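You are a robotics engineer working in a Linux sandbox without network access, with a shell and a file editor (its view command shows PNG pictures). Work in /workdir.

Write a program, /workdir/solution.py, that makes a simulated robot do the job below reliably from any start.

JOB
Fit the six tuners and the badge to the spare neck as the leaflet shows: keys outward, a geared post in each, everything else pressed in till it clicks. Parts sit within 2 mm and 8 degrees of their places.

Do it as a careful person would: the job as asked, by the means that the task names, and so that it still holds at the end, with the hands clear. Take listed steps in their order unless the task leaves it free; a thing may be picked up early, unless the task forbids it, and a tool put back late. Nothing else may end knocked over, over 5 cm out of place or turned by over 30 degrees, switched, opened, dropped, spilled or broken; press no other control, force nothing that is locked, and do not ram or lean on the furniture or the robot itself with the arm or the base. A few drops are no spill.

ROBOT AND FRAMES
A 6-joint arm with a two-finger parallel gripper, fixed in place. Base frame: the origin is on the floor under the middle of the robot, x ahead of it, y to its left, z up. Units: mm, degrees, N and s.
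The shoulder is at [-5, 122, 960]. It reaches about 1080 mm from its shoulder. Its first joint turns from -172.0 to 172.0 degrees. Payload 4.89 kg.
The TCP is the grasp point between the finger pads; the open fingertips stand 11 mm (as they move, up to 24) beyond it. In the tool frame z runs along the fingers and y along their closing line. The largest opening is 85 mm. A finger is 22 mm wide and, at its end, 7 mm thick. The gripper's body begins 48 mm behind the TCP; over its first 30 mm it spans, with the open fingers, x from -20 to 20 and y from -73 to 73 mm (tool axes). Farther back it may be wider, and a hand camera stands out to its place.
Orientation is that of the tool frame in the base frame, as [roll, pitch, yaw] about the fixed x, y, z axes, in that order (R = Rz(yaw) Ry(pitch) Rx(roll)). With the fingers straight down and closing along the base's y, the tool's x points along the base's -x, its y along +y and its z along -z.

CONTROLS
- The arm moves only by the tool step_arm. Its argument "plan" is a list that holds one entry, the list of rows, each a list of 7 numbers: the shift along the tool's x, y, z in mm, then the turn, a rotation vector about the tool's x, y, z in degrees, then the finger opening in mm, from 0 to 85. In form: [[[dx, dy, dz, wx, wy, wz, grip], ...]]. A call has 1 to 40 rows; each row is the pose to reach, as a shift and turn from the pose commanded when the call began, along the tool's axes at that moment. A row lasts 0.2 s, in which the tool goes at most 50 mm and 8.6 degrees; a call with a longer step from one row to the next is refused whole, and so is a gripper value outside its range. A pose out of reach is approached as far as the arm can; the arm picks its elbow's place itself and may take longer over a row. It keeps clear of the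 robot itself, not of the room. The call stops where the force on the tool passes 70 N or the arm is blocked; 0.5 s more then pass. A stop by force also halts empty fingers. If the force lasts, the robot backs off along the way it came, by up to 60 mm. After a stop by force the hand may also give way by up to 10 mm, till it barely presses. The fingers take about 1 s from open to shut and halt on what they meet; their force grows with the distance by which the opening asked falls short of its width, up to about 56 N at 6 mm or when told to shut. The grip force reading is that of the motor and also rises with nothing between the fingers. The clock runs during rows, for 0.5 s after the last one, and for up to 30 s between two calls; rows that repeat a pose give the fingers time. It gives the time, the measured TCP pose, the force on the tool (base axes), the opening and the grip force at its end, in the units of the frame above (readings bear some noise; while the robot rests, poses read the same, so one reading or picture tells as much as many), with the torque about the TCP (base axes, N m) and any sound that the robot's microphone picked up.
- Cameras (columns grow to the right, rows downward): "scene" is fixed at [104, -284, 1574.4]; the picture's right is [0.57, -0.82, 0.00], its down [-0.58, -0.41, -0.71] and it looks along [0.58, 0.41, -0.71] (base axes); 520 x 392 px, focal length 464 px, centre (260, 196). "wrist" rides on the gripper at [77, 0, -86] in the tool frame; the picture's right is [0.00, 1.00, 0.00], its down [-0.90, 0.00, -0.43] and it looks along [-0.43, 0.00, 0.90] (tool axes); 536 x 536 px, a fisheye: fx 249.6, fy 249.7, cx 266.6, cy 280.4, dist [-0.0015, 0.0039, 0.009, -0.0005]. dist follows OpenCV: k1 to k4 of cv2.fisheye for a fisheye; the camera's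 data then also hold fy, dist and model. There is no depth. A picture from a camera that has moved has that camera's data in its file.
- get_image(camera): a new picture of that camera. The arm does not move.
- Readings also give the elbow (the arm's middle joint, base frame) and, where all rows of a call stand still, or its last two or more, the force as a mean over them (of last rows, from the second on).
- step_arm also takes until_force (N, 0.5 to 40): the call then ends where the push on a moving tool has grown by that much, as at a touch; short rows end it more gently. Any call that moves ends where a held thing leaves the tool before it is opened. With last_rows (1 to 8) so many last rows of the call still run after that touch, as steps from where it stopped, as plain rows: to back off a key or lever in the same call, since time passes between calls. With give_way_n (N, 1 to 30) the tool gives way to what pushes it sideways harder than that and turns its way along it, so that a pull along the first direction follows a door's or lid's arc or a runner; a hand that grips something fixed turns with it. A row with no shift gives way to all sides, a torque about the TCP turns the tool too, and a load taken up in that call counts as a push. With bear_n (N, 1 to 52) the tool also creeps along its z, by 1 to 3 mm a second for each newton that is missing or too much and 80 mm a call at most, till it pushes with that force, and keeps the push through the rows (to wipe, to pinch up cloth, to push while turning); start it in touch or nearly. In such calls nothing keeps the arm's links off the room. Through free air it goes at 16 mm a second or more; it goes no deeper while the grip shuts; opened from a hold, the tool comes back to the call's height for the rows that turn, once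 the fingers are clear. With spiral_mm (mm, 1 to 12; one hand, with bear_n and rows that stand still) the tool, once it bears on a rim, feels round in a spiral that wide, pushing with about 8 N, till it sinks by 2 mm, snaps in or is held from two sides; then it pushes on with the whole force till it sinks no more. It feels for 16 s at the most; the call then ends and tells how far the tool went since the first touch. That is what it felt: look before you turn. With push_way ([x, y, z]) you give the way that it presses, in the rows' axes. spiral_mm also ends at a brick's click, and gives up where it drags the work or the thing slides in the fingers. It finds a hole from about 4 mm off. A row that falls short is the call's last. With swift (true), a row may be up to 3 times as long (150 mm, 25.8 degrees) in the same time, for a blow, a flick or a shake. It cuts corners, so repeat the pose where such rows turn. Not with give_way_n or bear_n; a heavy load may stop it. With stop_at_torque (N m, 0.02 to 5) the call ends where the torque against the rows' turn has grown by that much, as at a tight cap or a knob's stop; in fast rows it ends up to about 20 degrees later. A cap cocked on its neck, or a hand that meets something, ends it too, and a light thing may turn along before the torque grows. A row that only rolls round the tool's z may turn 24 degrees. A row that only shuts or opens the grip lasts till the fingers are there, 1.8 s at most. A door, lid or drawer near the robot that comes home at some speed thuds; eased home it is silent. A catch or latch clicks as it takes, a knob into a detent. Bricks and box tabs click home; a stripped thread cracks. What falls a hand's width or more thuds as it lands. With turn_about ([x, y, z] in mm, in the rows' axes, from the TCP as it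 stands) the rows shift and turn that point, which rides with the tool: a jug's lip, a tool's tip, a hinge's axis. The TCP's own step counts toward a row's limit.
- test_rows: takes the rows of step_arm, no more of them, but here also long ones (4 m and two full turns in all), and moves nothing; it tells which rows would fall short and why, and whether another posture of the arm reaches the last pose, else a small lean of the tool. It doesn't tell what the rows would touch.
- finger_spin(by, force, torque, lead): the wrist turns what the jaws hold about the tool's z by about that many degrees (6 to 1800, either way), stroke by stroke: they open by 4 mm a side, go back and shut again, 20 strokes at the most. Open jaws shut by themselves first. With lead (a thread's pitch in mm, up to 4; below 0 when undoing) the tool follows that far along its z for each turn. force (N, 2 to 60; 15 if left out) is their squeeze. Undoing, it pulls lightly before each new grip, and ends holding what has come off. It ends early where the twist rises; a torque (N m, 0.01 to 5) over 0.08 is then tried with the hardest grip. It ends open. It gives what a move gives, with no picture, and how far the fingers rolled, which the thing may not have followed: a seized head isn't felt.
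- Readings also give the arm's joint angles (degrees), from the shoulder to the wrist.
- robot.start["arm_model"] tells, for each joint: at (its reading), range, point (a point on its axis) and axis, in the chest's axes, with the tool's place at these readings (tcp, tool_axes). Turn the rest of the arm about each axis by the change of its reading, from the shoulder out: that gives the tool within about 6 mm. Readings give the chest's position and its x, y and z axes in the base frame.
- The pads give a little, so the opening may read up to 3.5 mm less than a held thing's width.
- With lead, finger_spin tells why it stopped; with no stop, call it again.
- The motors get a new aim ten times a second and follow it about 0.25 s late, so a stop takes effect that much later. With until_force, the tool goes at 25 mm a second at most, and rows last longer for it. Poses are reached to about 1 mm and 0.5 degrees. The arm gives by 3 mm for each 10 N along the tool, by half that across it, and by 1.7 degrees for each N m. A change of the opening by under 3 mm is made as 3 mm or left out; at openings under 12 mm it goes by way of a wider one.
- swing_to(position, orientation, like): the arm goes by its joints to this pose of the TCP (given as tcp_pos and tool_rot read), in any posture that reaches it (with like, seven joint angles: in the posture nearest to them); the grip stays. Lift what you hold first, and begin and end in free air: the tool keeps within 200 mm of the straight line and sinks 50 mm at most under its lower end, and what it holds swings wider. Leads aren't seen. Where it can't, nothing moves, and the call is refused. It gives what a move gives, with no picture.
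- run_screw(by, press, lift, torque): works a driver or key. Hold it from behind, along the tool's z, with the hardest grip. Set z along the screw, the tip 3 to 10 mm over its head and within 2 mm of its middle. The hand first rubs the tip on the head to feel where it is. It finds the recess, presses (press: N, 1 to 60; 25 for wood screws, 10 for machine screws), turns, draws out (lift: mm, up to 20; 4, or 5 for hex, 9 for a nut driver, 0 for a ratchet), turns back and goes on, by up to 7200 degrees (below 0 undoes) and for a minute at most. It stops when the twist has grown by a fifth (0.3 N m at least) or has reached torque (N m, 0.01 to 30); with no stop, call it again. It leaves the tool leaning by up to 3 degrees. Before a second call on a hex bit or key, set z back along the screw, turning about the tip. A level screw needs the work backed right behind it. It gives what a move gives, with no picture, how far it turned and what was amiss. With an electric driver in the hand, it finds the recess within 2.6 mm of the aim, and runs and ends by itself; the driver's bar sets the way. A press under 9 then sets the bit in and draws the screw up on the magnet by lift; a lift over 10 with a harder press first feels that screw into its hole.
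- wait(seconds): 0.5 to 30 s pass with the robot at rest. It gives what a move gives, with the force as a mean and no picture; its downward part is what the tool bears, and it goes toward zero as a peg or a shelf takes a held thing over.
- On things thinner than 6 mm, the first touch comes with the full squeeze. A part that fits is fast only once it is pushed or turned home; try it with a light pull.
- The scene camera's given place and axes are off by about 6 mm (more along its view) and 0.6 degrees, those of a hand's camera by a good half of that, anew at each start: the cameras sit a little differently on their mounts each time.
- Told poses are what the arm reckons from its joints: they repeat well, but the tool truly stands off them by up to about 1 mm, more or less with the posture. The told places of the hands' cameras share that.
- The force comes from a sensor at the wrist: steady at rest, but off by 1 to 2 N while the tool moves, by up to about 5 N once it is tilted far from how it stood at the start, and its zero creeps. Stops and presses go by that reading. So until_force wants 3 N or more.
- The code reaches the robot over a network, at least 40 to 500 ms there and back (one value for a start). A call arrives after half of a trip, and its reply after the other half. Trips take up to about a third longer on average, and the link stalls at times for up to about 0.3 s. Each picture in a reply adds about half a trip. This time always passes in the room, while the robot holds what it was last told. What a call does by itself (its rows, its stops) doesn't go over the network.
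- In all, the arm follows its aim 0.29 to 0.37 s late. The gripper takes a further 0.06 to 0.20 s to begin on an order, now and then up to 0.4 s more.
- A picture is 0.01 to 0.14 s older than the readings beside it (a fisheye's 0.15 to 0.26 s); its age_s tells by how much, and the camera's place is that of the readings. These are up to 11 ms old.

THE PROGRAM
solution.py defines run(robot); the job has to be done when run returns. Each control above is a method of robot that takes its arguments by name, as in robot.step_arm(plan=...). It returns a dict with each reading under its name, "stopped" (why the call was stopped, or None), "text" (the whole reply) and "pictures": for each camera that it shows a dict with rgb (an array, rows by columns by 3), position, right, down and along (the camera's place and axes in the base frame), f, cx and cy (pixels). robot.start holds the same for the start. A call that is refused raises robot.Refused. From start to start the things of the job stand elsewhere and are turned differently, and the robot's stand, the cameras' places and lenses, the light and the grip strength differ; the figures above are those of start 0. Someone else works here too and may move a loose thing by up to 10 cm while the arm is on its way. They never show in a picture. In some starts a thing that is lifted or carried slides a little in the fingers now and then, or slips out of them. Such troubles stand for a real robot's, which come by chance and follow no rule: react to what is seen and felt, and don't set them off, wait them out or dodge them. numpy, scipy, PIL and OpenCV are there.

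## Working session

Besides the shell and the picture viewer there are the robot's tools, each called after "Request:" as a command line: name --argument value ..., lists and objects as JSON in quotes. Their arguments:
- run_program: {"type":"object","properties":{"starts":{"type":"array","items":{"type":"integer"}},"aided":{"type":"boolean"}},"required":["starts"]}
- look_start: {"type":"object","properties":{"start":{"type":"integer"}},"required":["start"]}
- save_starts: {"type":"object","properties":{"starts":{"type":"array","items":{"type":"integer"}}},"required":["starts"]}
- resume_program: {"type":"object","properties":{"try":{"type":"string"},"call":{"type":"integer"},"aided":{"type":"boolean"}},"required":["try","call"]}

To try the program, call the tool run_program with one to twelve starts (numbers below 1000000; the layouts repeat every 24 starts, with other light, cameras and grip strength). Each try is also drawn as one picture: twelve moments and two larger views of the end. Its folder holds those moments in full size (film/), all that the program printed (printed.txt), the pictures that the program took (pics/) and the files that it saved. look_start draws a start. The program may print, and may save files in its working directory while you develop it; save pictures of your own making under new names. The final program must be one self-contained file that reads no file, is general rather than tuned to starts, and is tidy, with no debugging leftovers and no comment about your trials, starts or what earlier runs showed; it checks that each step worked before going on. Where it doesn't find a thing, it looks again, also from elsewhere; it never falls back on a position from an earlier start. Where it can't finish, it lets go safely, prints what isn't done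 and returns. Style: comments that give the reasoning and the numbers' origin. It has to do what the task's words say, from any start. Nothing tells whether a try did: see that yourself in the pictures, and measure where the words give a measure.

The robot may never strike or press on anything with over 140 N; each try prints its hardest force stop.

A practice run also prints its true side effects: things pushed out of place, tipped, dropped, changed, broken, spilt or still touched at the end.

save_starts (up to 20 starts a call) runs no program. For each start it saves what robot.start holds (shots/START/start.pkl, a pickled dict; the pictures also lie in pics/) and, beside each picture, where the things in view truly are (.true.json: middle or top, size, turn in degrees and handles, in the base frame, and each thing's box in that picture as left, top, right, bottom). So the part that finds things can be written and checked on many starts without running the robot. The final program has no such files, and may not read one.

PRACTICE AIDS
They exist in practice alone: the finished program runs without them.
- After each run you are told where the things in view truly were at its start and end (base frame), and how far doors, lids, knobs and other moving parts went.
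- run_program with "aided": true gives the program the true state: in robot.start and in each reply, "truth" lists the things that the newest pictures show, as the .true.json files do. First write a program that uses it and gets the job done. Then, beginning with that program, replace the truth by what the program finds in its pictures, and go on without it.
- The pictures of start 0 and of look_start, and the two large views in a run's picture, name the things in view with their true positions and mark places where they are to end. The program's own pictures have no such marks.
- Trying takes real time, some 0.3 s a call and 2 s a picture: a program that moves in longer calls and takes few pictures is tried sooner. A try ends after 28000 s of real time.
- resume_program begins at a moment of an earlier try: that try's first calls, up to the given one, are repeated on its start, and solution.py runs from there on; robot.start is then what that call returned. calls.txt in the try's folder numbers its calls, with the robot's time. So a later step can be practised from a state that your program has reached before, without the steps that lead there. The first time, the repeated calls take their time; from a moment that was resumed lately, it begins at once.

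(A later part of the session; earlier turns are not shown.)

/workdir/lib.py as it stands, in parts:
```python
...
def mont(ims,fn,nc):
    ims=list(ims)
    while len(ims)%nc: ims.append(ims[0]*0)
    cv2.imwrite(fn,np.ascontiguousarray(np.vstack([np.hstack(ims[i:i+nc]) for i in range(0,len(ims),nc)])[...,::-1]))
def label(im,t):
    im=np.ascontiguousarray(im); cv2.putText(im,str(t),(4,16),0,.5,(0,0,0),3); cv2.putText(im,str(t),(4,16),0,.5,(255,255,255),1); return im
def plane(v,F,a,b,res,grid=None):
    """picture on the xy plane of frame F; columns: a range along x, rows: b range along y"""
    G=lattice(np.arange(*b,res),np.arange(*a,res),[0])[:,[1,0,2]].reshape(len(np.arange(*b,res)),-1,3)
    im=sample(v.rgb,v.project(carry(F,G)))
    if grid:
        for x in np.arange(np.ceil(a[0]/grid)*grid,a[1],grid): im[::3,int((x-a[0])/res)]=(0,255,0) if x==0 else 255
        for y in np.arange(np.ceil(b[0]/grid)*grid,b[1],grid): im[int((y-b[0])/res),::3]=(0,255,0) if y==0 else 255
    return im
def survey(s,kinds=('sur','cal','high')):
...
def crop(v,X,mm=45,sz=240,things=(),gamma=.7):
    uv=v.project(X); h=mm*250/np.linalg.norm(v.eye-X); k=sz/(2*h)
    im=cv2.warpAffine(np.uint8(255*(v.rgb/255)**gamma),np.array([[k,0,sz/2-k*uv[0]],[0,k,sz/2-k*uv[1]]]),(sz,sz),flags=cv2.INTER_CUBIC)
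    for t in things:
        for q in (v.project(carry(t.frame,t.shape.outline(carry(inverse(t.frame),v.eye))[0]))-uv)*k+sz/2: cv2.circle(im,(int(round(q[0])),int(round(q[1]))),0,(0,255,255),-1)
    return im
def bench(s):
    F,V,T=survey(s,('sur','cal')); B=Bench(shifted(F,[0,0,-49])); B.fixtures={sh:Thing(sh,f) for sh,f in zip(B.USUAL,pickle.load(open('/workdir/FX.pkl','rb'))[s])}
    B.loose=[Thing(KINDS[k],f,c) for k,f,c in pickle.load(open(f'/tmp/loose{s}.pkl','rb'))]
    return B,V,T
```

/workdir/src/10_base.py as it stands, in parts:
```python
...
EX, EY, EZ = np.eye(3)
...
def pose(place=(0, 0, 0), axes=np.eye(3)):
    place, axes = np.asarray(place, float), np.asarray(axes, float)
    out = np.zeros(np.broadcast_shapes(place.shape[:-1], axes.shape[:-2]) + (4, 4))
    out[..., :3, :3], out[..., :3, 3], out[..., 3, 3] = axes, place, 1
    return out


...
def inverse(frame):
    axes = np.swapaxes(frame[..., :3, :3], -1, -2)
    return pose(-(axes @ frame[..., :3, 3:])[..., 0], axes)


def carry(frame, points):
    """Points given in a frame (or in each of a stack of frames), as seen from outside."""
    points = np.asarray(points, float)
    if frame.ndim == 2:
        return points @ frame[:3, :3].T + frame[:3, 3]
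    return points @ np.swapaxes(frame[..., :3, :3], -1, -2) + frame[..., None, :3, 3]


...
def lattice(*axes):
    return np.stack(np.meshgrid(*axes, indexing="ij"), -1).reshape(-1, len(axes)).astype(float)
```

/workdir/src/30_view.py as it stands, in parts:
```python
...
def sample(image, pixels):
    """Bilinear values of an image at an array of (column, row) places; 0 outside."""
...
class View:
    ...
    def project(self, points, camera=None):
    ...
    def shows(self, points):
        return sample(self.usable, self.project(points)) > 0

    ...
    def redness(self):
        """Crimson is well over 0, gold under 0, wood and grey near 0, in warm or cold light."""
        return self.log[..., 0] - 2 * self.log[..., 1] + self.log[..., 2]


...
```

```bash
cd /workdir; cat lib.py mkcal.py t_neck.py dev_survey.py
```

```text
import glob,pickle,time,json,sys
for _f in sorted(glob.glob('/workdir/src/*.py')): exec(compile(open(_f).read(),_f,'exec'))
np.set_printoptions(precision=1,suppress=True,linewidth=170)
def mont(ims,fn,nc):
    ims=list(ims)
    while len(ims)%nc: ims.append(ims[0]*0)
    cv2.imwrite(fn,np.ascontiguousarray(np.vstack([np.hstack(ims[i:i+nc]) for i in range(0,len(ims),nc)])[...,::-1]))
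def label(im,t):
    im=np.ascontiguousarray(im); cv2.putText(im,str(t),(4,16),0,.5,(0,0,0),3); cv2.putText(im,str(t),(4,16),0,.5,(255,255,255),1); return im
def plane(v,F,a,b,res,grid=None):
    """picture on the xy plane of frame F; columns: a range along x, rows: b range along y"""
    G=lattice(np.arange(*b,res),np.arange(*a,res),[0])[:,[1,0,2]].reshape(len(np.arange(*b,res)),-1,3)
    im=sample(v.rgb,v.project(carry(F,G)))
    if grid:
        for x in np.arange(np.ceil(a[0]/grid)*grid,a[1],grid): im[::3,int((x-a[0])/res)]=(0,255,0) if x==0 else 255
        for y in np.arange(np.ceil(b[0]/grid)*grid,b[1],grid): im[int((y-b[0])/res),::3]=(0,255,0) if y==0 else 255
    return im
def survey(s,kinds=('sur','cal','high')):
    M,F,fn=pickle.load(open('/workdir/MF.pkl','rb'))[s]; L=pickle.load(open('/workdir/'+fn,'rb'))
    tr={}
    for x in L:
        for t in x[4] or []: tr[(t['name'],tuple(np.round(np.array(t['centre'])/6)))]=t
    T=[]
    for t in tr.values():
        if not any(u['name']==t['name'] and np.linalg.norm(np.subtract(u['centre'],t['centre']))<5 for u in T): T.append(t)
    return F,[View(p,T_@M,T_,w) for n,p,T_,w,_ in L if n in kinds],T
def mosaic(V,F,a,b,z,res,grid=None,power=6):
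    G=lattice(np.arange(*b,res),np.arange(*a,res),[z])[:,[1,0,2]].reshape(len(np.arange(*b,res)),-1,3); X=carry(F,G); S=0;W=1e-30
    for v in V:
        uv=v.project(X); w=sample(v.usable,uv)*(100/np.linalg.norm(X-v.eye,axis=2))**power; S=S+w[...,None]*sample(v.rgb,uv); W=W+w
    im=np.uint8(255*(S/W[...,None]/255)**.7)
    if grid:
        for x in np.arange(np.ceil(a[0]/grid)*grid,a[1],grid): im[::4,int((x-a[0])/res)]=(0,255,0) if x==0 else 255
        for y in np.arange(np.ceil(b[0]/grid)*grid,b[1],grid): im[int((y-b[0])/res),::4]=(0,255,0) if y==0 else 255
    return im
def crop(v,X,mm=45,sz=240,things=(),gamma=.7):
    uv=v.project(X); h=mm*250/np.linalg.norm(v.eye-X); k=sz/(2*h)
    im=cv2.warpAffine(np.uint8(255*(v.rgb/255)**gamma),np.array([[k,0,sz/2-k*uv[0]],[0,k,sz/2-k*uv[1]]]),(sz,sz),flags=cv2.INTER_CUBIC)
    for t in things:
        for q in (v.project(carry(t.frame,t.shape.outline(carry(inverse(t.frame),v.eye))[0]))-uv)*k+sz/2: cv2.circle(im,(int(round(q[0])),int(round(q[1]))),0,(0,255,255),-1)
    return im
def bench(s):
    F,V,T=survey(s,('sur','cal')); B=Bench(shifted(F,[0,0,-49])); B.fixtures={sh:Thing(sh,f) for sh,f in zip(B.USUAL,pickle.load(open('/workdir/FX.pkl','rb'))[s])}
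    B.loose=[Thing(KINDS[k],f,c) for k,f,c in pickle.load(open(f'/tmp/loose{s}.pkl','rb'))]
    return B,V,T
from lib import *
from scipy.optimize import least_squares
np.set_printoptions(precision=2)
H=pickle.load(open('H.pkl','rb'))
BORES=lattice([-22,22],[-44.1,0,44.1]); 
HOLES=Shape([],[ring(4.7,0,x,y) for x,y in BORES]+[ring(6,0,0,-83.1)]+[ring(1.55,0,x-4*np.sign(x),y+12) for x,y in BORES],spacing=1.3,unseen=[box((-40,40),(-90,60),(-10,-5))])
marks=np.c_[np.vstack([BORES,[0,-83.1]]),np.zeros(7)]
out={}
for s in range(24):
    fn=glob.glob(f'runs/008_start{s}/log.pkl')+glob.glob(f'runs/010_start{s}/log.pkl')
    if not fn: continue
    st=pickle.load(open(f'shots/{s}/start.pkl','rb')); T0=pose(st['tcp_pos'],Rotation.from_euler('xyz',st['tool_rot'],degrees=True).as_matrix())
    mount=inverse(T0)@told_camera(st['pictures']['wrist'])
    L=pickle.load(open(fn[0],'rb'))
    V=[View(p,T@mount,T,w) for n,p,T,w,tr in L if n=='cal']
    px=[];sc=[]
    a,F=search(HOLES,np.array([flat_pose(*H[s][:2],789,H[s][2]+d) for d in np.arange(-5,5.1,1)]),V[:1],60); F0=F[a.argmax()]
    for v in V:
        a,F=search(HOLES,np.array([F0@flat_pose(0,0,0,d) for d in np.arange(-3,3.1,1)]),[v],18)
        b,F=refine(HOLES,F[a.argmax()],[v],slack=(5,5,5,1,1,3)); px.append(v.project(carry(F,marks))); sc.append((a.max(),b))
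    def head(x): return nudged(F0,np.r_[x[6:9],0,0,x[9]])
    def f(x): return np.concatenate([(v.project(carry(head(x),marks),v.tool@nudged(mount,x[:6]))-p)[v.shows(carry(F0,marks))].ravel() for v,p in zip(V,px)])
    r=least_squares(f,np.zeros(10),loss='soft_l1',f_scale=.3); F=head(r.x); M=nudged(mount,r.x[:6])
    print(s,np.min(sc,0),'mount',r.x[:6],'head',F[:3,3],'%.2f'%yaw_of(F),'rms %.2f'%r.fun.std())
    out[s]=(M,F,fn[0])
pickle.dump(out,open('MF.pkl','wb'))
import pickle,time
for f in ('10_base','30_view','50_arm'): exec(open(f'/workdir/src/{f}.py').read())
from geo import mont
np.set_printoptions(precision=1,suppress=True,linewidth=150)
HEAD=[(0,-103),(25,-98),(43,-80),(39,0),(41,62),(22,95),(28,565)]
def find(views):
    res=5.; xs=np.arange(100,1300,res); ys=np.arange(-900,1100,res)
    G=lattice(xs,ys,[785]).reshape(len(xs),len(ys),3)
    red=np.max([np.clip((sample(v.redness(),v.project(G))-.25)/.35,0,1) for v in views],0).astype(np.float32)
    red=np.mean([np.clip((sample(v.redness(),v.project(G))-.25)/.35,0,1) for v in views],0).astype(np.float32)
    out=np.array(HEAD+[(-x,y) for x,y in HEAD[::-1]],float); best=(-1,)
    for yaw in np.arange(-90,90.1,2):
        P=out@turn(EZ*yaw)[:2,:2].T/res; lo=np.floor(P.min(0))-7; sz=(np.ceil(P.max(0)-lo)+8).astype(int)
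        m=np.zeros(sz,np.uint8); cv2.fillPoly(m,[np.round((P-lo)[:,::-1]*16).astype(np.int32)],1,shift=4)
        ring=cv2.dilate(m,np.ones((11,11),np.uint8))-m
        k=(m/m.sum()-ring/ring.sum()).astype(np.float32)
        s=cv2.filter2D(red,-1,k,anchor=(int(-lo[1]),int(-lo[0])),borderType=cv2.BORDER_CONSTANT)
        i,j=np.unravel_index(s.argmax(),s.shape)
        if s[i,j]>best[0]: best=(float(s[i,j]),xs[i],ys[j],yaw)
    return best,red
ims=[]
for s in range(24):
    st=pickle.load(open(f'shots/{s}/start.pkl','rb'))
    vs=[View(p) for p in st['pictures'].values()]
    b,red=find(vs); b1,_=find(vs[:1]); b2,_=find(vs[1:])
    L=Linkage(st); T=pose(st['tcp_pos'],Rotation.from_euler('xyz',st['tool_rot'],degrees=True).as_matrix())
    print(s,*[f'{x[0]:.2f} {np.array(x[1:])}' for x in (b,b1,b2)],L.solve(T)[0]-np.delete(st['joint angles'],2) if s<3 else '',np.array([L.upper,L.fore,L.side,L.hand,L.link,*L.base]) if s<3 else '')

import pickle
def run(robot):
    arm=Arm(robot); log=[]
    s=min(range(24),key=lambda s:np.linalg.norm(np.array(pickle.load(open(f'/workdir/shots/{s}/start.pkl','rb'))['tcp_pos'])-robot.start['tcp_pos']))
    h=pickle.load(open('/workdir/H.pkl','rb'))[s]; F=flat_pose(h[0],h[1],0,h[2]); print('layout',s)
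    def shot(name,cam,yaw,tilt):
        T=F@tool_pose((0,0,0),yaw,tilt); T[:3,3]=carry(F,cam)-T[:3,:3]@arm.mount[:3,3]
        if not arm.linkage.solve(T)[1]: print('unreachable',name,cam); return
        st=arm.move(T)
        if st: print(name,st)
        r=robot.get_image(camera='wrist'); log.append((name,r['pictures']['wrist'],arm.tool,arm.width,r.get('truth')))
    shot('high',(-120,60,1060),0,0)
    for yaw,tilt,z in ((0,0,950),(60,22,915),(75,0,935),(140,0,935),(0,-12,960),(-140,0,935),(-75,0,935),(-60,22,915),(0,25,905)):
        b=45+tilt*1.5
        shot('cal',(-b*np.cos(np.radians(yaw)),-15-b*np.sin(np.radians(yaw)),z),yaw,tilt)
    vs=np.arange(-330,500,135)
    for u,tilt,order in ((-110,0,vs[::-1]),(-240,0,vs),(20,10,vs[::-1])):
        for v in order: shot('sur',(u,v,950),0,tilt)
    pickle.dump(log,open('log.pkl','wb'))
```

View /workdir/start0/pics/000_scene.png

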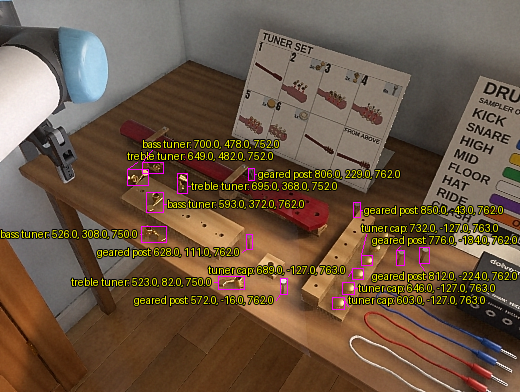

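View /workdir/start0/pics/000_wrist.png

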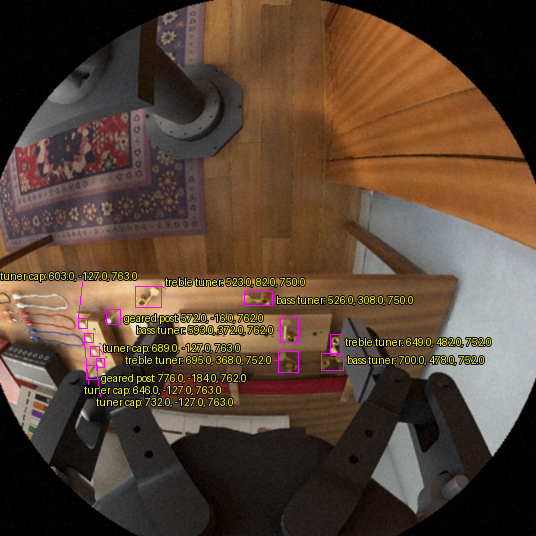

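```bash
cd /workdir; ls runs; cat exp0.py | head -80; for d in runs/005_start0 runs/006_start0 runs/007_start0; do echo == $d; cut -c1-260 $d/printed.txt | head -40; done; tail -5 runs/007_start0/calls.txt | cut -c1-300
```

```text
002_start1
004_start0
005_start0
006_start0
007_start0
008_start0
008_start1
008_start10
008_start11
008_start2
008_start3
008_start4
008_start5
008_start6
008_start7
008_start8
008_start9
009_start0
010_start12
010_start13
010_start14
010_start15
010_start16
010_start17
010_start18
010_start19
010_start20
010_start21
010_start22
010_start23
import numpy as np, pickle
from scipy.spatial.transform import Rotation as Rot
def RR(rpy): return Rot.from_euler('xyz',rpy,degrees=True).as_matrix()
class A:
    def __init__(s,r):
        s.r=r; s.last=r.start; s.p=np.array(r.start['tcp_pos']); s.R=RR(r.start['tool_rot']); s.g=85; s.log=[]
    def go(s,p,R=None,g=None,v=45,hold=2,**kw):
        if g is not None: s.g=g
        if R is None: R=s.R
        p=np.array(p,float)
        d=s.R.T@(p-s.p); w=Rot.from_matrix(s.R.T@R).as_rotvec(degrees=True)
        n=int(max(np.linalg.norm(d)/v,np.linalg.norm(w)/8,1))+1
        rows=[[*(d*k/n),*(w*k/n),s.g] for k in range(1,n+1)]
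        rows+= [rows[-1]]*hold
        s.last=s.r.step_arm(plan=[[list(map(float,x)) for x in rows]],**kw)
        s.p=p; s.R=R
        if s.last['stopped'] or np.linalg.norm(p-s.last['tcp_pos'])>3: print('!!',np.round(p), s.last['tcp_pos'], s.last['tool_rot'], s.last['stopped'])
        return s.last
    def pic(s,name,cam='wrist'):
        r=s.r.get_image(camera=cam); s.log.append((name,r,s.last)); return r
    def save(s): pickle.dump(s.log,open('log.pkl','wb'))
def tool(yaw,tilt=0):
    return Rot.from_euler('z',yaw,degrees=True).as_matrix()@Rot.from_euler('y',-tilt,degrees=True).as_matrix()@np.diag([-1.,1,-1])
CAM=np.array([77,0,-86.])
def brief(l): return f"t={l['time_s']} p={l['tcp_pos']} r={l['tool_rot']} F={l.get('mean force',l['force'])} M={l['moment']} w={l['grip_width']} gf={l['gripper_force']} stop={l['stopped']} "+' | '.join(x for x in l['text'].split('\n') if x.split(':')[0] not in ('time_s','tcp_pos','tool_rot','force','mean force','moment','grip_width','gripper_force','joint angles','elbow','chest position','chest axes',"joints allow a turn about the tool's z of"))
def step(a,rows,**kw):
    a.last=a.r.step_arm(plan=[[list(map(float,x)) for x in rows]],**kw); return a.last
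def sync(a): a.p=np.array(a.last['tcp_pos']); a.R=RR(a.last['tool_rot'])
def down(a,dist,f=4,st=1.0):
    n=min(int(np.ceil(dist/st)),40)
    step(a,[[0,0,dist*k/n,0,0,0,a.g] for k in range(1,n+1)],until_force=f); sync(a); return a.last
def grip(a,g,n=3):
    a.g=g; return step(a,[[0,0,0,0,0,0,g]]*n)
== runs/005_start0
== runs/006_start0
85 before t=7.1 p=[529.4, 189.8, 757.5] r=[-180.0, 0.0, 180.0] F=[0.3, -0.43, -0.06] M=[0.06, 0.03, 0.01] w=85.1 gf=0.1 stop=None 
85 t=10.8 p=[529.5, 189.6, 750.9] r=[-180.0, 0.0, 180.0] F=[-0.3, -1.2, 0.2] M=[0.17, -0.02, 0.02] w=85.1 gf=0.1 stop=stopped in row 15: the force on the tool changed by as much as was asked; the commanded pose now lies on the row's line, as far along as the t
50 before t=16.9 p=[530.5, 189.9, 768.0] r=[-180.0, 0.0, 180.0] F=[-0.35, -0.35, -0.12] M=[0.11, -0.09, 0.0] w=50.4 gf=0.0 stop=None 
50 t=20.8 p=[530.2, 189.9, 761.0] r=[-180.0, 0.0, 180.0] F=[-0.7, -0.9, 0.5] M=[0.12, -0.04, 0.01] w=50.4 gf=0.2 stop=stopped in row 16: the force on the tool changed by as much as was asked; the commanded pose now lies on the row's line, as far along as the t
30 before t=26.7 p=[530.2, 189.8, 768.1] r=[-180.0, 0.0, 180.0] F=[-0.14, -0.67, -0.22] M=[0.09, -0.06, 0.0] w=30.5 gf=0.1 stop=None 
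30 t=29.7 p=[530.2, 190.0, 763.6] r=[-180.0, 0.0, 180.0] F=[-0.7, -0.4, -0.3] M=[0.05, -0.09, 0.01] w=30.5 gf=0.0 stop=stopped in row 11: the force on the tool changed by as much as was asked; the commanded pose now lies on the row's line, as far along as the 
22 before t=35.6 p=[530.0, 190.0, 768.4] r=[-180.0, 0.0, 180.0] F=[-0.05, -0.69, -0.28] M=[0.09, -0.02, 0.01] w=22.4 gf=0.1 stop=None 
22 t=38.3 p=[530.0, 189.7, 764.1] r=[-180.0, 0.0, 180.0] F=[0.5, -0.8, 0.1] M=[0.12, 0.08, 0.03] w=22.4 gf=0.1 stop=stopped in row 10: the force on the tool changed by as much as was asked; the commanded pose now lies on the row's line, as far along as the too
13 before t=44.2 p=[529.8, 190.8, 768.0] r=[-180.0, 0.0, 180.0] F=[-0.08, -0.62, -0.28] M=[0.09, 0.0, 0.02] w=13.2 gf=0.1 stop=None 
13 t=47.1 p=[529.9, 190.9, 764.6] r=[-180.0, 0.0, 180.0] F=[0.5, -0.6, 0.5] M=[0.1, 0.08, 0.0] w=13.2 gf=0.0 stop=stopped in row 11: the force on the tool changed by as much as was asked; the commanded pose now lies on the row's line, as far along as the tool 
6 before t=53.0 p=[529.8, 189.6, 768.1] r=[-180.0, 0.0, 180.0] F=[0.09, -0.99, 0.19] M=[0.15, 0.05, 0.02] w=6.7 gf=0.1 stop=None 
6 t=55.6 p=[529.8, 189.5, 764.4] r=[-180.0, 0.0, 180.0] F=[0.6, -0.5, 0.8] M=[0.06, 0.1, 0.02] w=6.7 gf=0.0 stop=stopped in row 9: the force on the tool changed by as much as was asked; the commanded pose now lies on the row's line, as far along as the tool go
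0 before t=61.4 p=[530.2, 189.7, 767.8] r=[-180.0, 0.0, 180.0] F=[-0.37, -0.25, 0.2] M=[0.0, -0.07, 0.01] w=0.0 gf=44.6 stop=None 
0 t=64.7 p=[530.2, 189.5, 764.0] r=[-180.0, 0.0, 180.0] F=[-0.4, -0.7, 1.0] M=[0.08, -0.03, 0.01] w=0.0 gf=44.9 stop=stopped in row 13: the force on the tool changed by as much as was asked; the commanded pose now lies on the row's line, as far along as the to
head t=75.6 p=[765.2, 100.3, 813.1] r=[-180.0, 0.0, 180.0] F=[-0.1, -0.6, 0.3] M=[0.08, -0.03, 0.02] w=0.0 gf=44.7 stop=stopped in row 15: the force on the tool changed by as much as was asked; the commanded pose now lies on the row's line, as far along as the
grip t=85.7 p=[610.3, 374.8, 793.2] r=[-179.9, 0.0, 180.0] F=[-0.92, -1.2, 0.69] M=[0.16, -0.14, 0.01] w=17.9 gf=55.5 stop=None 
t=88.0 p=[610.4, 374.9, 859.9] r=[-180.0, 0.0, 180.0] F=[-0.01, -0.78, -0.27] M=[0.09, -0.01, 0.02] w=17.9 gf=55.6 stop=None 
t=92.3 p=[742.6, 144.1, 834.3] r=[-180.0, 0.0, 180.0] F=[-0.25, -1.0, -0.8] M=[0.16, -0.07, 0.02] w=17.9 gf=56.2 stop=None 
down t=95.6 p=[742.8, 143.9, 832.0] r=[-179.9, 0.0, 180.0] F=[-0.1, -1.1, -0.9] M=[0.07, -0.02, 0.02] w=17.9 gf=55.8 stop=stopped in row 11: the force on the tool changed by as much as was asked; the commanded pose now lies on the row's line, as far along as t
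bear t=109.2 p=[743.6, 143.5, 821.7] r=[-179.4, -0.1, 179.9] F=[-1.21, -1.24, 9.33] M=[-0.01, -0.06, 0.0] w=17.9 gf=55.6 stop=stopped in row 5: it sank and bears again, or is held from two sides; the commanded pose is now the measured one the tool went since t
time_s: 109.2
tcp_pos: [743.6, 143.5, 821.7]
tool_rot: [-179.4, -0.1, 179.9]
force: [-0.4, 0.1, 0.4]
mean force: [-1.21, -1.24, 9.33]
moment: [-0.01, -0.06, 0.0]
grip_width: 17.9
gripper_force: 55.6
joint angles: [1.0, 38.9, 0.0, 86.5, 125.2, 90.6, 1.1]
elbow: [326.9, 12.1, 1290.9]
joints allow a turn about the tool's z of: [170.0, -170.0]
the tool went since the first touch: [0.4, 0.1, -1.4]
chest position: [0.1, 0.1, 959.9]
chest axes: [[1.0, 0.0, 0.0], [0.0, 1.0, 0.0], [0.0, 0.0, 1.0]]
heard: snap
stopped in row 5: it sank and bears again, or is held from two sides; the commanded pose is now the measured one
open t=111.0 p=[743.6, 143.5, 821.7] r=[-179.3, -0.1, 179.9] F=[-0.44, 0.1, -0.25] M=[0.01, -0.05, -0.01] w=27.7 gf=0.0 stop=None 
[{'name': 'bass tuner', 'centre': [726.0, 140.0, 792.0], 'size': [38.0, 52.0, 25.0], 'yaw': -89.0, 'tilt': 0, 'foot_top_z': [779.0, 804.0]}, {'name': 'bass tuner', 'centre': [700.0, 478.0, 752.0], 'size': [38.0, 52.0, 25.0], 'yaw': 176.0, 'tilt': 47, 'foot_top
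== runs/007_start0
grip t=120.2 p=[628.3, 110.6, 801.7] r=[180.0, 0.0, 179.9] F=[0.76, -0.96, 0.25] M=[0.11, 0.12, 0.01] w=12.3 gf=55.5 stop=None 
t=126.2 p=[743.1, 143.8, 859.9] r=[180.0, 0.0, 179.9] F=[-0.18, -0.34, -0.12] M=[0.08, -0.05, 0.02] w=12.3 gf=55.8 stop=None 
down t=133.4 p=[743.3, 144.0, 830.3] r=[180.0, 0.0, 179.9] F=[-0.7, -0.3, -0.2] M=[0.04, -0.09, 0.0] w=12.3 gf=56.1 stop=None 
open t=135.4 p=[743.5, 143.9, 829.3] r=[180.0, 0.0, 179.9] F=[-0.76, -0.29, -0.25] M=[0.01, -0.12, 0.01] w=24.1 gf=0.1 stop=None 
   truth [('geared post', [743.0, 144.0, 781.0], 0, [759.0, 804.0], [13.0, 13.0, 45.0]), ('bass tuner', [726.0, 140.0, 792.0], 0, [779.0, 804.0], [38.0, 52.0, 25.0])]
grip t=147.2 p=[604.2, -127.9, 784.4] r=[179.9, 0.0, 179.9] F=[0.03, 0.29, 0.2] M=[-0.05, 0.01, 0.01] w=22.4 gf=56.2 stop=None 
t=154.1 p=[743.1, 143.4, 832.0] r=[179.9, 0.0, 179.9] F=[-0.07, -1.21, 0.21] M=[0.13, -0.06, -0.01] w=22.4 gf=55.9 stop=None 
down t=157.5 p=[743.1, 143.4, 829.8] r=[180.0, 0.0, 179.9] F=[0.7, -1.1, 0.4] M=[0.14, 0.11, 0.01] w=22.4 gf=56.1 stop=stopped in row 12: the force on the tool changed by as much as was asked; the commanded pose now lies on the row's line, as far along as the 
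bear t=161.4 p=[745.3, 143.4, 824.4] r=[179.8, -0.3, 179.9] F=[-1.24, -0.73, 9.84] M=[0.09, 0.01, 0.0] w=22.4 gf=56.0 stop=stopped in row 5: it sank and bears again, or is held from two sides; the commanded pose is now the measured one the tool went since the 
open t=163.8 p=[745.2, 143.4, 824.5] r=[179.7, -0.2, 179.9] F=[-0.28, -0.85, 0.65] M=[0.12, -0.04, 0.01] w=31.9 gf=0.0 stop=None 
   truth [('geared post', [743.0, 144.0, 781.0], 0, [759.0, 804.0], [13.0, 13.0, 45.0]), ('bass tuner', [726.0, 140.0, 792.0], 0, [779.0, 804.0], [38.0, 52.0, 25.0]), ('tuner cap', [743.0, 144.0, 803.0], 0, [799.0, 807.0], [22.0, 22.0, 8.0])]
grip t=175.2 p=[857.1, 207.1, 773.8] r=[179.7, -0.2, 179.9] F=[-0.9, 0.03, 0.13] M=[0.01, -0.13, 0.01] w=22.1 gf=55.6 stop=None 
   truth [('geared post', [743.0, 144.0, 781.0], 0, [759.0, 804.0], [13.0, 13.0, 45.0]), ('bass tuner', [726.0, 140.0, 792.0], 0, [779.0, 804.0], [38.0, 52.0, 25.0]), ('tuner cap', [743.0, 144.0, 803.0], 0, [799.0, 807.0], [22.0, 22.0, 8.0])]
[]
t=181.9 p=[765.4, 16.4, 825.1] r=[179.7, -0.2, 179.9] F=[-0.05, -0.79, -0.67] M=[0.14, -0.03, 0.01] w=22.1 gf=55.3 stop=None 
down t=185.3 p=[765.4, 16.4, 821.8] r=[179.7, -0.2, 179.9] F=[0.3, -0.3, 0.2] M=[0.04, 0.05, 0.02] w=22.1 gf=55.2 stop=stopped in row 12: the force on the tool changed by as much as was asked; the commanded pose now lies on the row's line, as far along as the 
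bear t=189.8 p=[764.6, 16.1, 815.7] r=[179.6, -0.1, 179.9] F=[-2.04, -0.39, 8.71] M=[0.08, 0.03, 0.0] w=22.1 gf=55.6 stop=stopped in row 5: it sank and bears again, or is held from two sides; the commanded pose is now the measured one the tool went since the f
open t=191.8 p=[764.6, 16.0, 815.7] r=[179.6, 0.0, 179.9] F=[0.48, -0.26, 0.43] M=[0.02, 0.07, 0.02] w=31.9 gf=0.0 stop=None 
   truth [('geared post', [743.0, 144.0, 781.0], 0, [759.0, 804.0], [13.0, 13.0, 45.0]), ('bass tuner', [726.0, 140.0, 792.0], 0, [779.0, 804.0], [38.0, 52.0, 25.0]), ('tuner cap', [743.0, 144.0, 803.0], 0, [799.0, 807.0], [22.0, 22.0, 8.0])]
0 0 [-0.1 -0.5  0.8] [179.6, 0.0, 179.9]
0 1 [ 0.  -0.3 -0.3] [179.6, 0.0, 179.9]
0 2 [-0.8  0.4 -0.3] [179.6, 0.0, 179.9]
1 0 [ 0.  -0.1  0.8] [179.6, 0.0, 179.9]
1 1 [ 0.  -0.1 -0.6] [179.6, 0.0, 179.9]
1 2 [0.  0.  0.8] [179.6, 0.0, 179.9]
2 0 [0.1 0.1 0.6] [179.6, 0.0, 179.9]
2 1 [ 0.1  0.2 -0.7] [179.6, 0.0, 179.9]
2 2 [-0.6 -0.6  0.7] [179.6, 0.0, 179.9]
3 0 [ 0.3 -0.7  0.9] [179.6, 0.0, 179.9]
3 1 [-0.3  0.3 -0.1] [179.6, 0.0, 179.9]
3 2 [-0.3  0.3 -0.1] [179.6, 0.0, 179.9]
122 213.0 s step_arm
123 214.6 s step_arm
124 216.2 s step_arm
125 217.8 s step_arm
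126 219.4 s step_arm
```

```bash
cd /workdir; export OMP_NUM_THREADS=1 OPENBLAS_NUM_THREADS=1; ls /tmp/loose*.pkl | wc -l; cat t_parts.py; cat > /tmp/a.py <<'E'
from lib import *
ims=[]
for s,p in ((6,(-61,123)),(7,(-43,211)),(8,(-60,256)),(12,(-46,302)),(22,(-44,355))):
    B,V,T=bench(s); X=carry(B.frame,(*p,12)); t=min(B.loose,key=lambda t:np.linalg.norm(t.middle-X))
    vs=sorted(V,key=lambda v:np.linalg.norm(v.eye-X)+1000*(not v.shows(X[None])[0]))[:4]
    for v in vs: ims.append(label(crop(v,X,60,300,[t,B.neck]),s))
mont(ims,'v/a.png',4)
E
PYTHONPATH=. python /tmp/a.py
```

```text
24
from lib import *
import os
FX=pickle.load(open('FX.pkl','rb'))
def nm(t):
    for k in KINDS:
        if k.name in t['name'] and 'holder' not in t['name']: return k
def one(s):
    t0=time.time(); F,V,T=survey(s,('sur','cal')); B=Bench(shifted(F,[0,0,-49])); B.fixtures={sh:Thing(sh,f) for sh,f in zip(B.USUAL,FX[s])}
    xs=np.arange(-270,270,3.); ys=np.arange(-420,600,3.); grid=carry(B.frame,lattice(xs,ys,[0])).reshape(len(xs),len(ys),3)
    tiles=grid[6::13,6::13].reshape(-1,3); tiles=tiles[B.free(tiles)]
    busy=B.busy_spots(V,grid,24); res=[]; ts=[]
    for k in KINDS:
        t1=time.time()
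        G=B.guesses(k,V,busy,15,k.ups[:2]) if k.keyed else B.guesses(k,V,tiles,21,k.ups[:1])
        G.sort(key=lambda t:-t.score); keep=[]
        for g in G:
            if sum(np.linalg.norm(g.middle-h.middle)<10 for h in keep)<(2 if k.keyed else 1): keep.append(g)
            if len(keep)>=(20 if k.keyed else k.count+8): break
        for g in keep:
            f=B.fit(g,V); tr=[t for t in T if nm(t) is k and np.linalg.norm(f.middle-t['centre'])<4]
            res.append((k.name,g.score,f.score,f.frame,tr[0] if tr else None))
        ts.append(round(time.time()-t1))
    pickle.dump((res,T,B.frame),open(f'/tmp/det{s}.pkl','wb'))
    o=f'{s} {ts}'
    for k in KINDS:
        R=sorted([r for r in res if r[0]==k.name],key=lambda r:-r[2]); seen=[]; txt=''
        for r in R:
            c=carry(r[3],k.middle)
            if any(np.linalg.norm(c-d)<8 for d in seen): continue
            seen.append(c)
            if len(seen)<=k.count+1 or r[4]: txt+=f" {r[2]*100:.0f}{'' if r[4] else '?'}"
        o+=f' |{txt}'
    return o
if __name__=='__main__':
    from multiprocessing import Pool
    with Pool(2) as p:
        for o in p.imap(one,eval(sys.argv[1])): print(o,flush=True)Traceback (most recent call last):
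  File "/tmp/a.py", line 1, in <module>
    from lib import *
  File "/workdir/lib.py", line 2, in <module>
    for _f in sorted(glob.glob('/workdir/src/*.py')): exec(compile(open(_f).read(),_f,'exec'))
                                                      ~~~~^^^^^^^^^^^^^^^^^^^^^^^^^^^^^^^^^^^^
  File "/workdir/src/10_base.py", line 6, in <module>
    import cv2
ModuleNotFoundError: No module named 'cv2'
```

View /workdir/v/a.png

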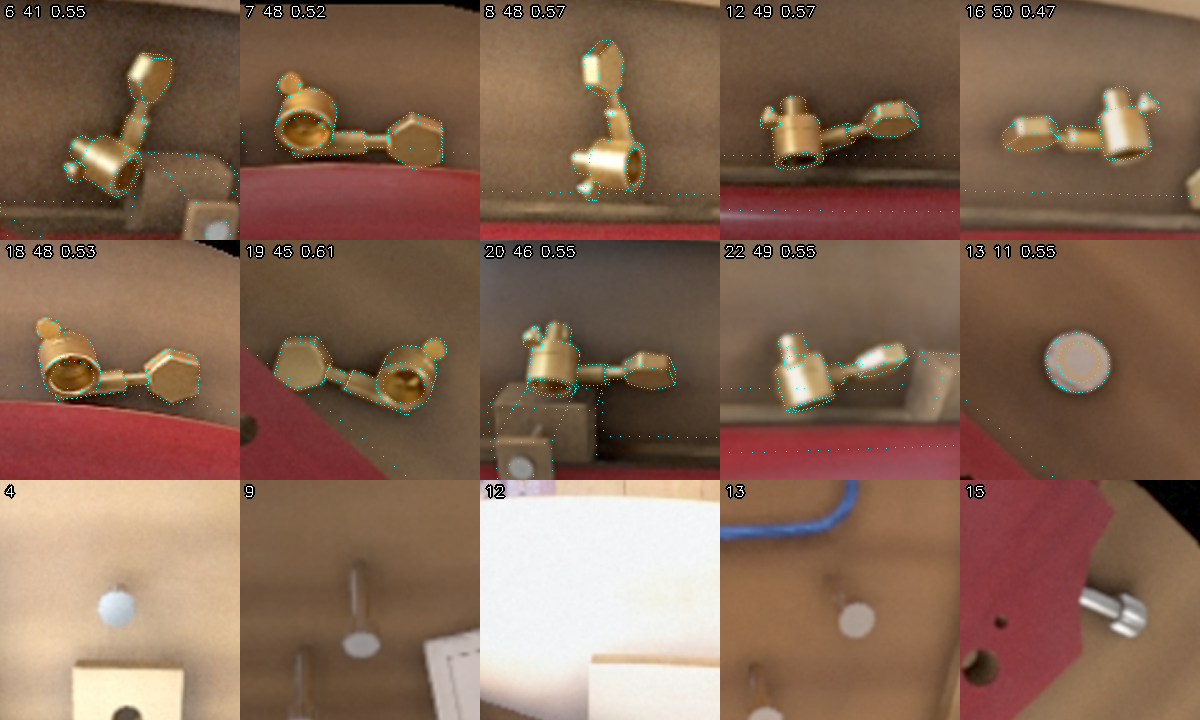

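```bash
cd /workdir; export OMP_NUM_THREADS=1 OPENBLAS_NUM_THREADS=1; echo $PYTHONPATH; cat > t_a.py <<'E'
from lib import *
ims=[]
for s,p in ((6,(-61,123)),(7,(-43,211)),(8,(-60,256)),(12,(-46,302)),(22,(-44,355))):
    B,V,T=bench(s); X=carry(B.frame,(*p,12)); t=min(B.loose,key=lambda t:np.linalg.norm(t.middle-X))
    vs=sorted(V,key=lambda v:np.linalg.norm(v.eye-X)+1000*(not v.shows(X[None])[0]))[:4]
    for v in vs: ims.append(label(crop(v,X,60,300,[t,B.neck]),s))
mont(ims,'v/a.png',4)
E
python t_a.py
```

```text
(no output)
```

View /workdir/v/a.png

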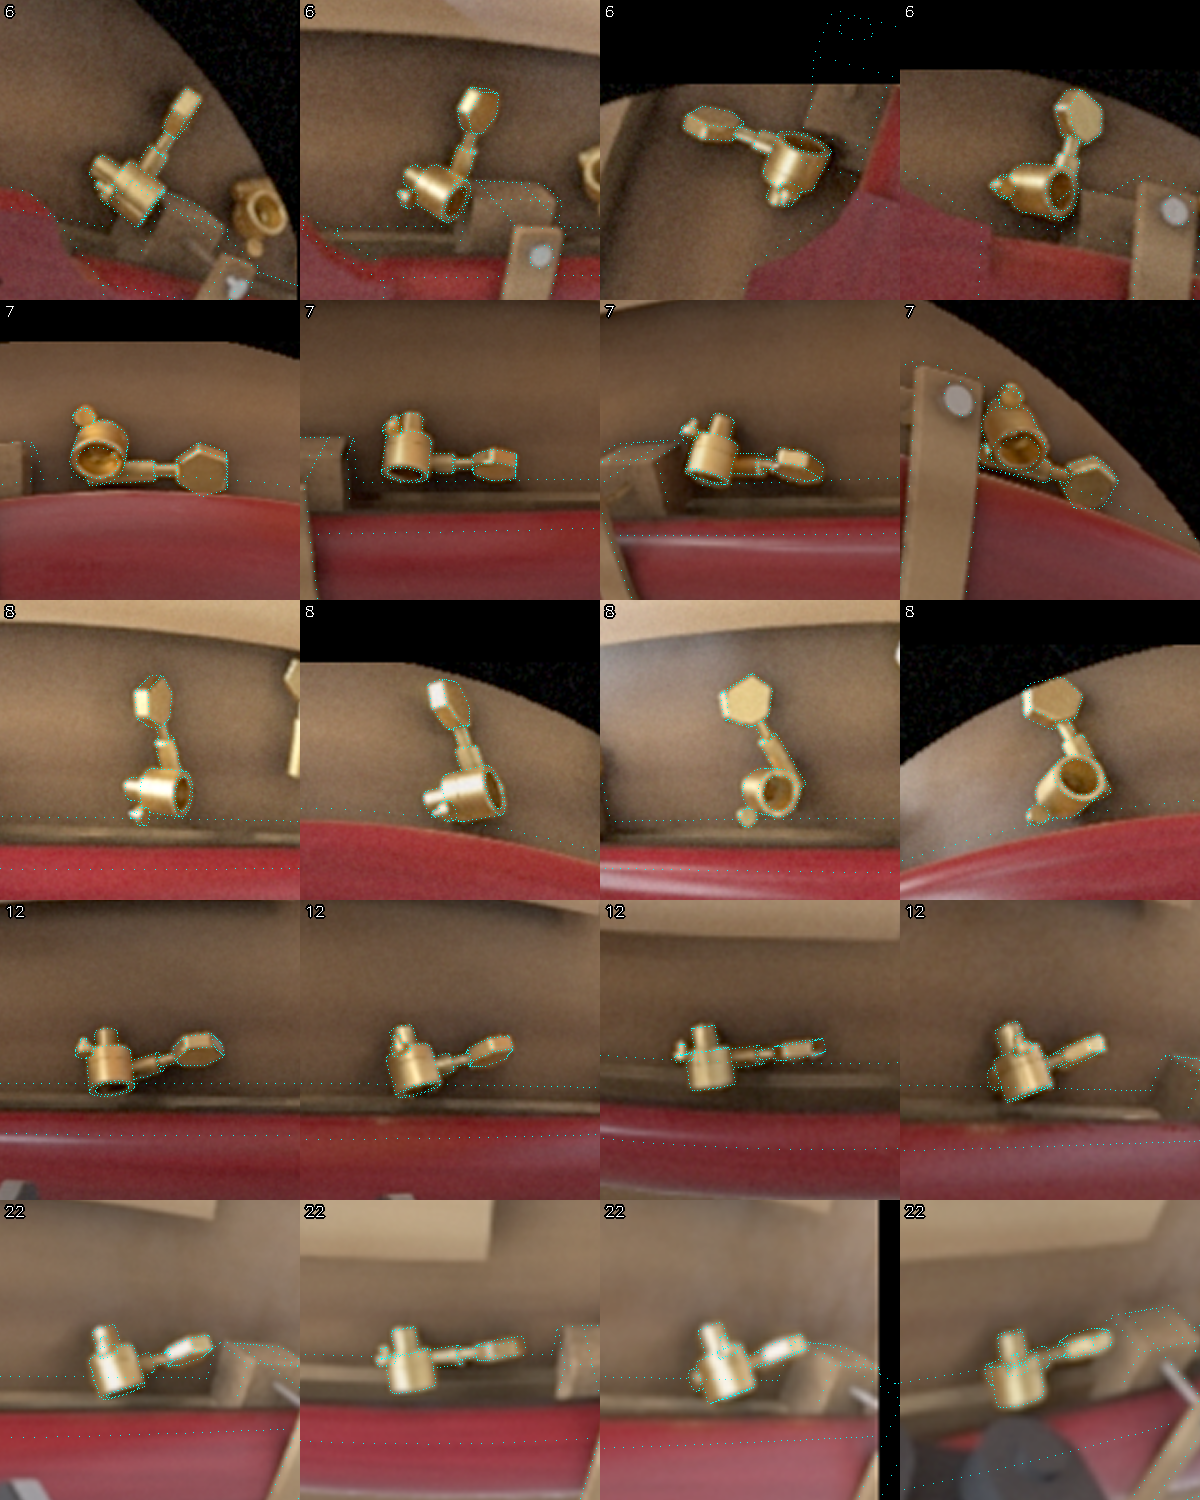

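```bash
cd /workdir; export OMP_NUM_THREADS=1 OPENBLAS_NUM_THREADS=1; cat > t_a.py <<'E'
from lib import *
ims=[]
s=7
B,V,T=bench(s)
XZ=pose(axes=np.array([EX,-EZ,EY]).T)
for y in (110,300):
  for u in (-240,-110,20):
    v=min(V,key=lambda v:np.linalg.norm(carry(inverse(B.frame),v.eye)-(u,y,210)))
    im=plane(v,B.frame@pose((0,y,0))@XZ,(-60,60),(-60,5),.3,10)
    ims.append(label(np.uint8(255*(im/255)**.6),f'{y} {carry(inverse(B.frame),v.eye)}'))
mont(ims,'v/a.png',3)
ims=[]
for z in (0,12,22,50):
  for u in (-240,-110,20):
    v=min(V,key=lambda v:np.linalg.norm(carry(inverse(B.frame),v.eye)-(u,120,210)))
    im=plane(v,B.frame@pose((0,150,z)),(-60,60),(-40,40),.3,10)
    ims.append(label(np.uint8(255*(im/255)**.6),f'{z} {carry(inverse(B.frame),v.eye)}'))
mont(ims,'v/b.png',3)
E
python t_a.py
```

```text
(no output)
```

View /workdir/v/a.png

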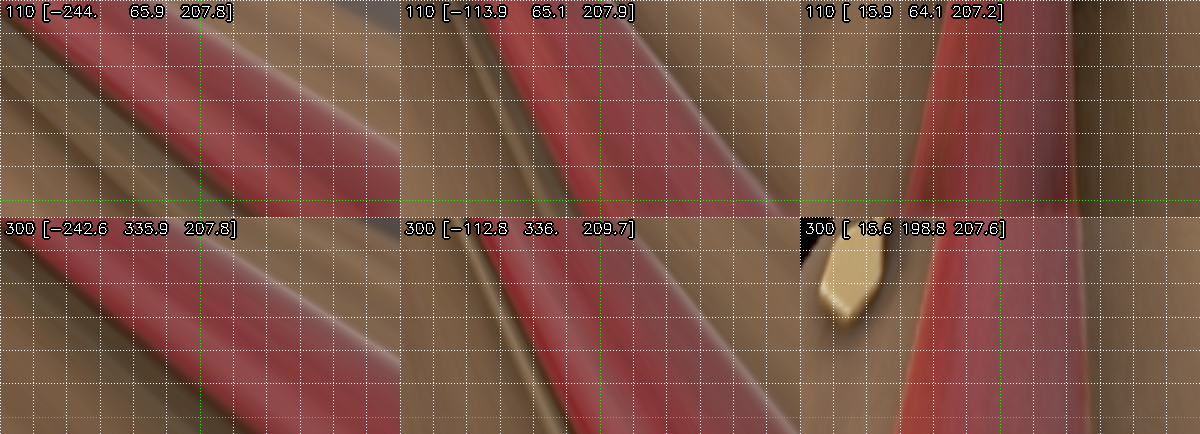

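View /workdir/v/b.png

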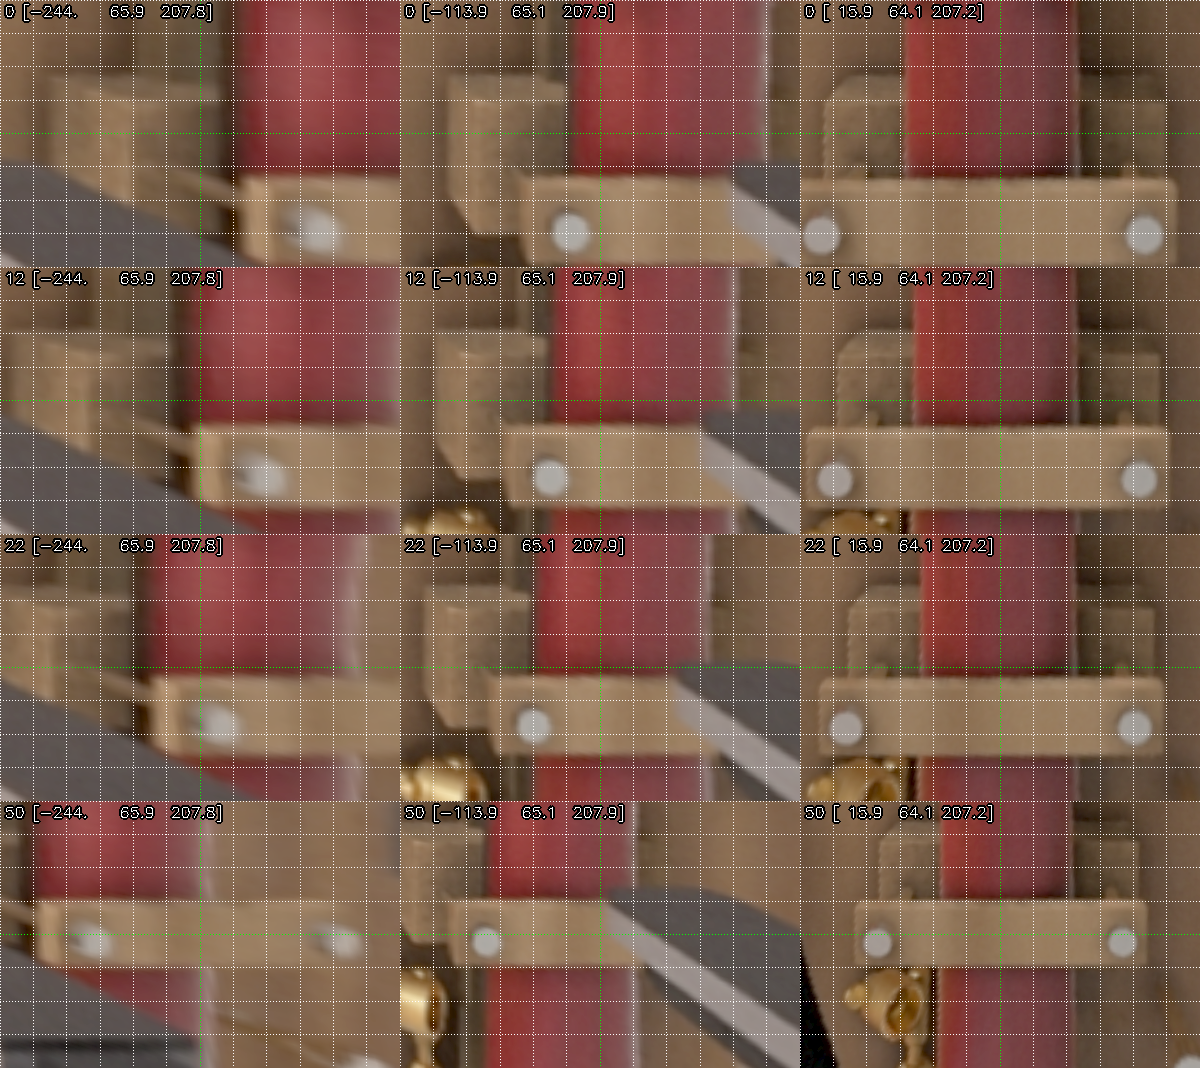

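```bash
cd /workdir; export OMP_NUM_THREADS=1 OPENBLAS_NUM_THREADS=1; cat > t_a.py <<'E'
from lib import *
ims=[]
XZ=pose(axes=np.array([EX,-EZ,EY]).T)
res=.25
for s in (7,2):
  B,V,T=bench(s); F,V,T=survey(s)
  for y in (100,250,350,500):
    G=lattice(np.arange(60,-5,-res),np.arange(-40,40,res),[y])[:,[1,2,0]].reshape(260,-1,3); X=carry(B.frame,G); S=0;W=0
    for v in V:
        e=carry(inverse(B.frame),v.eye)
        if abs(e[1]-y)>210: continue
        uv=v.project(X); ok=sample(v.usable,uv)>0
        if ok.mean()<.95: continue
        r=sample(v.redness(),uv); S=S+(r>.3); W+=1
    im=np.uint8(np.dstack([255*(S/W)**2]*3)); im[::40,::3]=(255,0,0); im[::3,::40]=(255,0,0)
    ims.append(label(im,f'{s} {y} n={W}'))
mont(ims,'v/a.png',4)
E
python t_a.py
```

```text
(no output)
```

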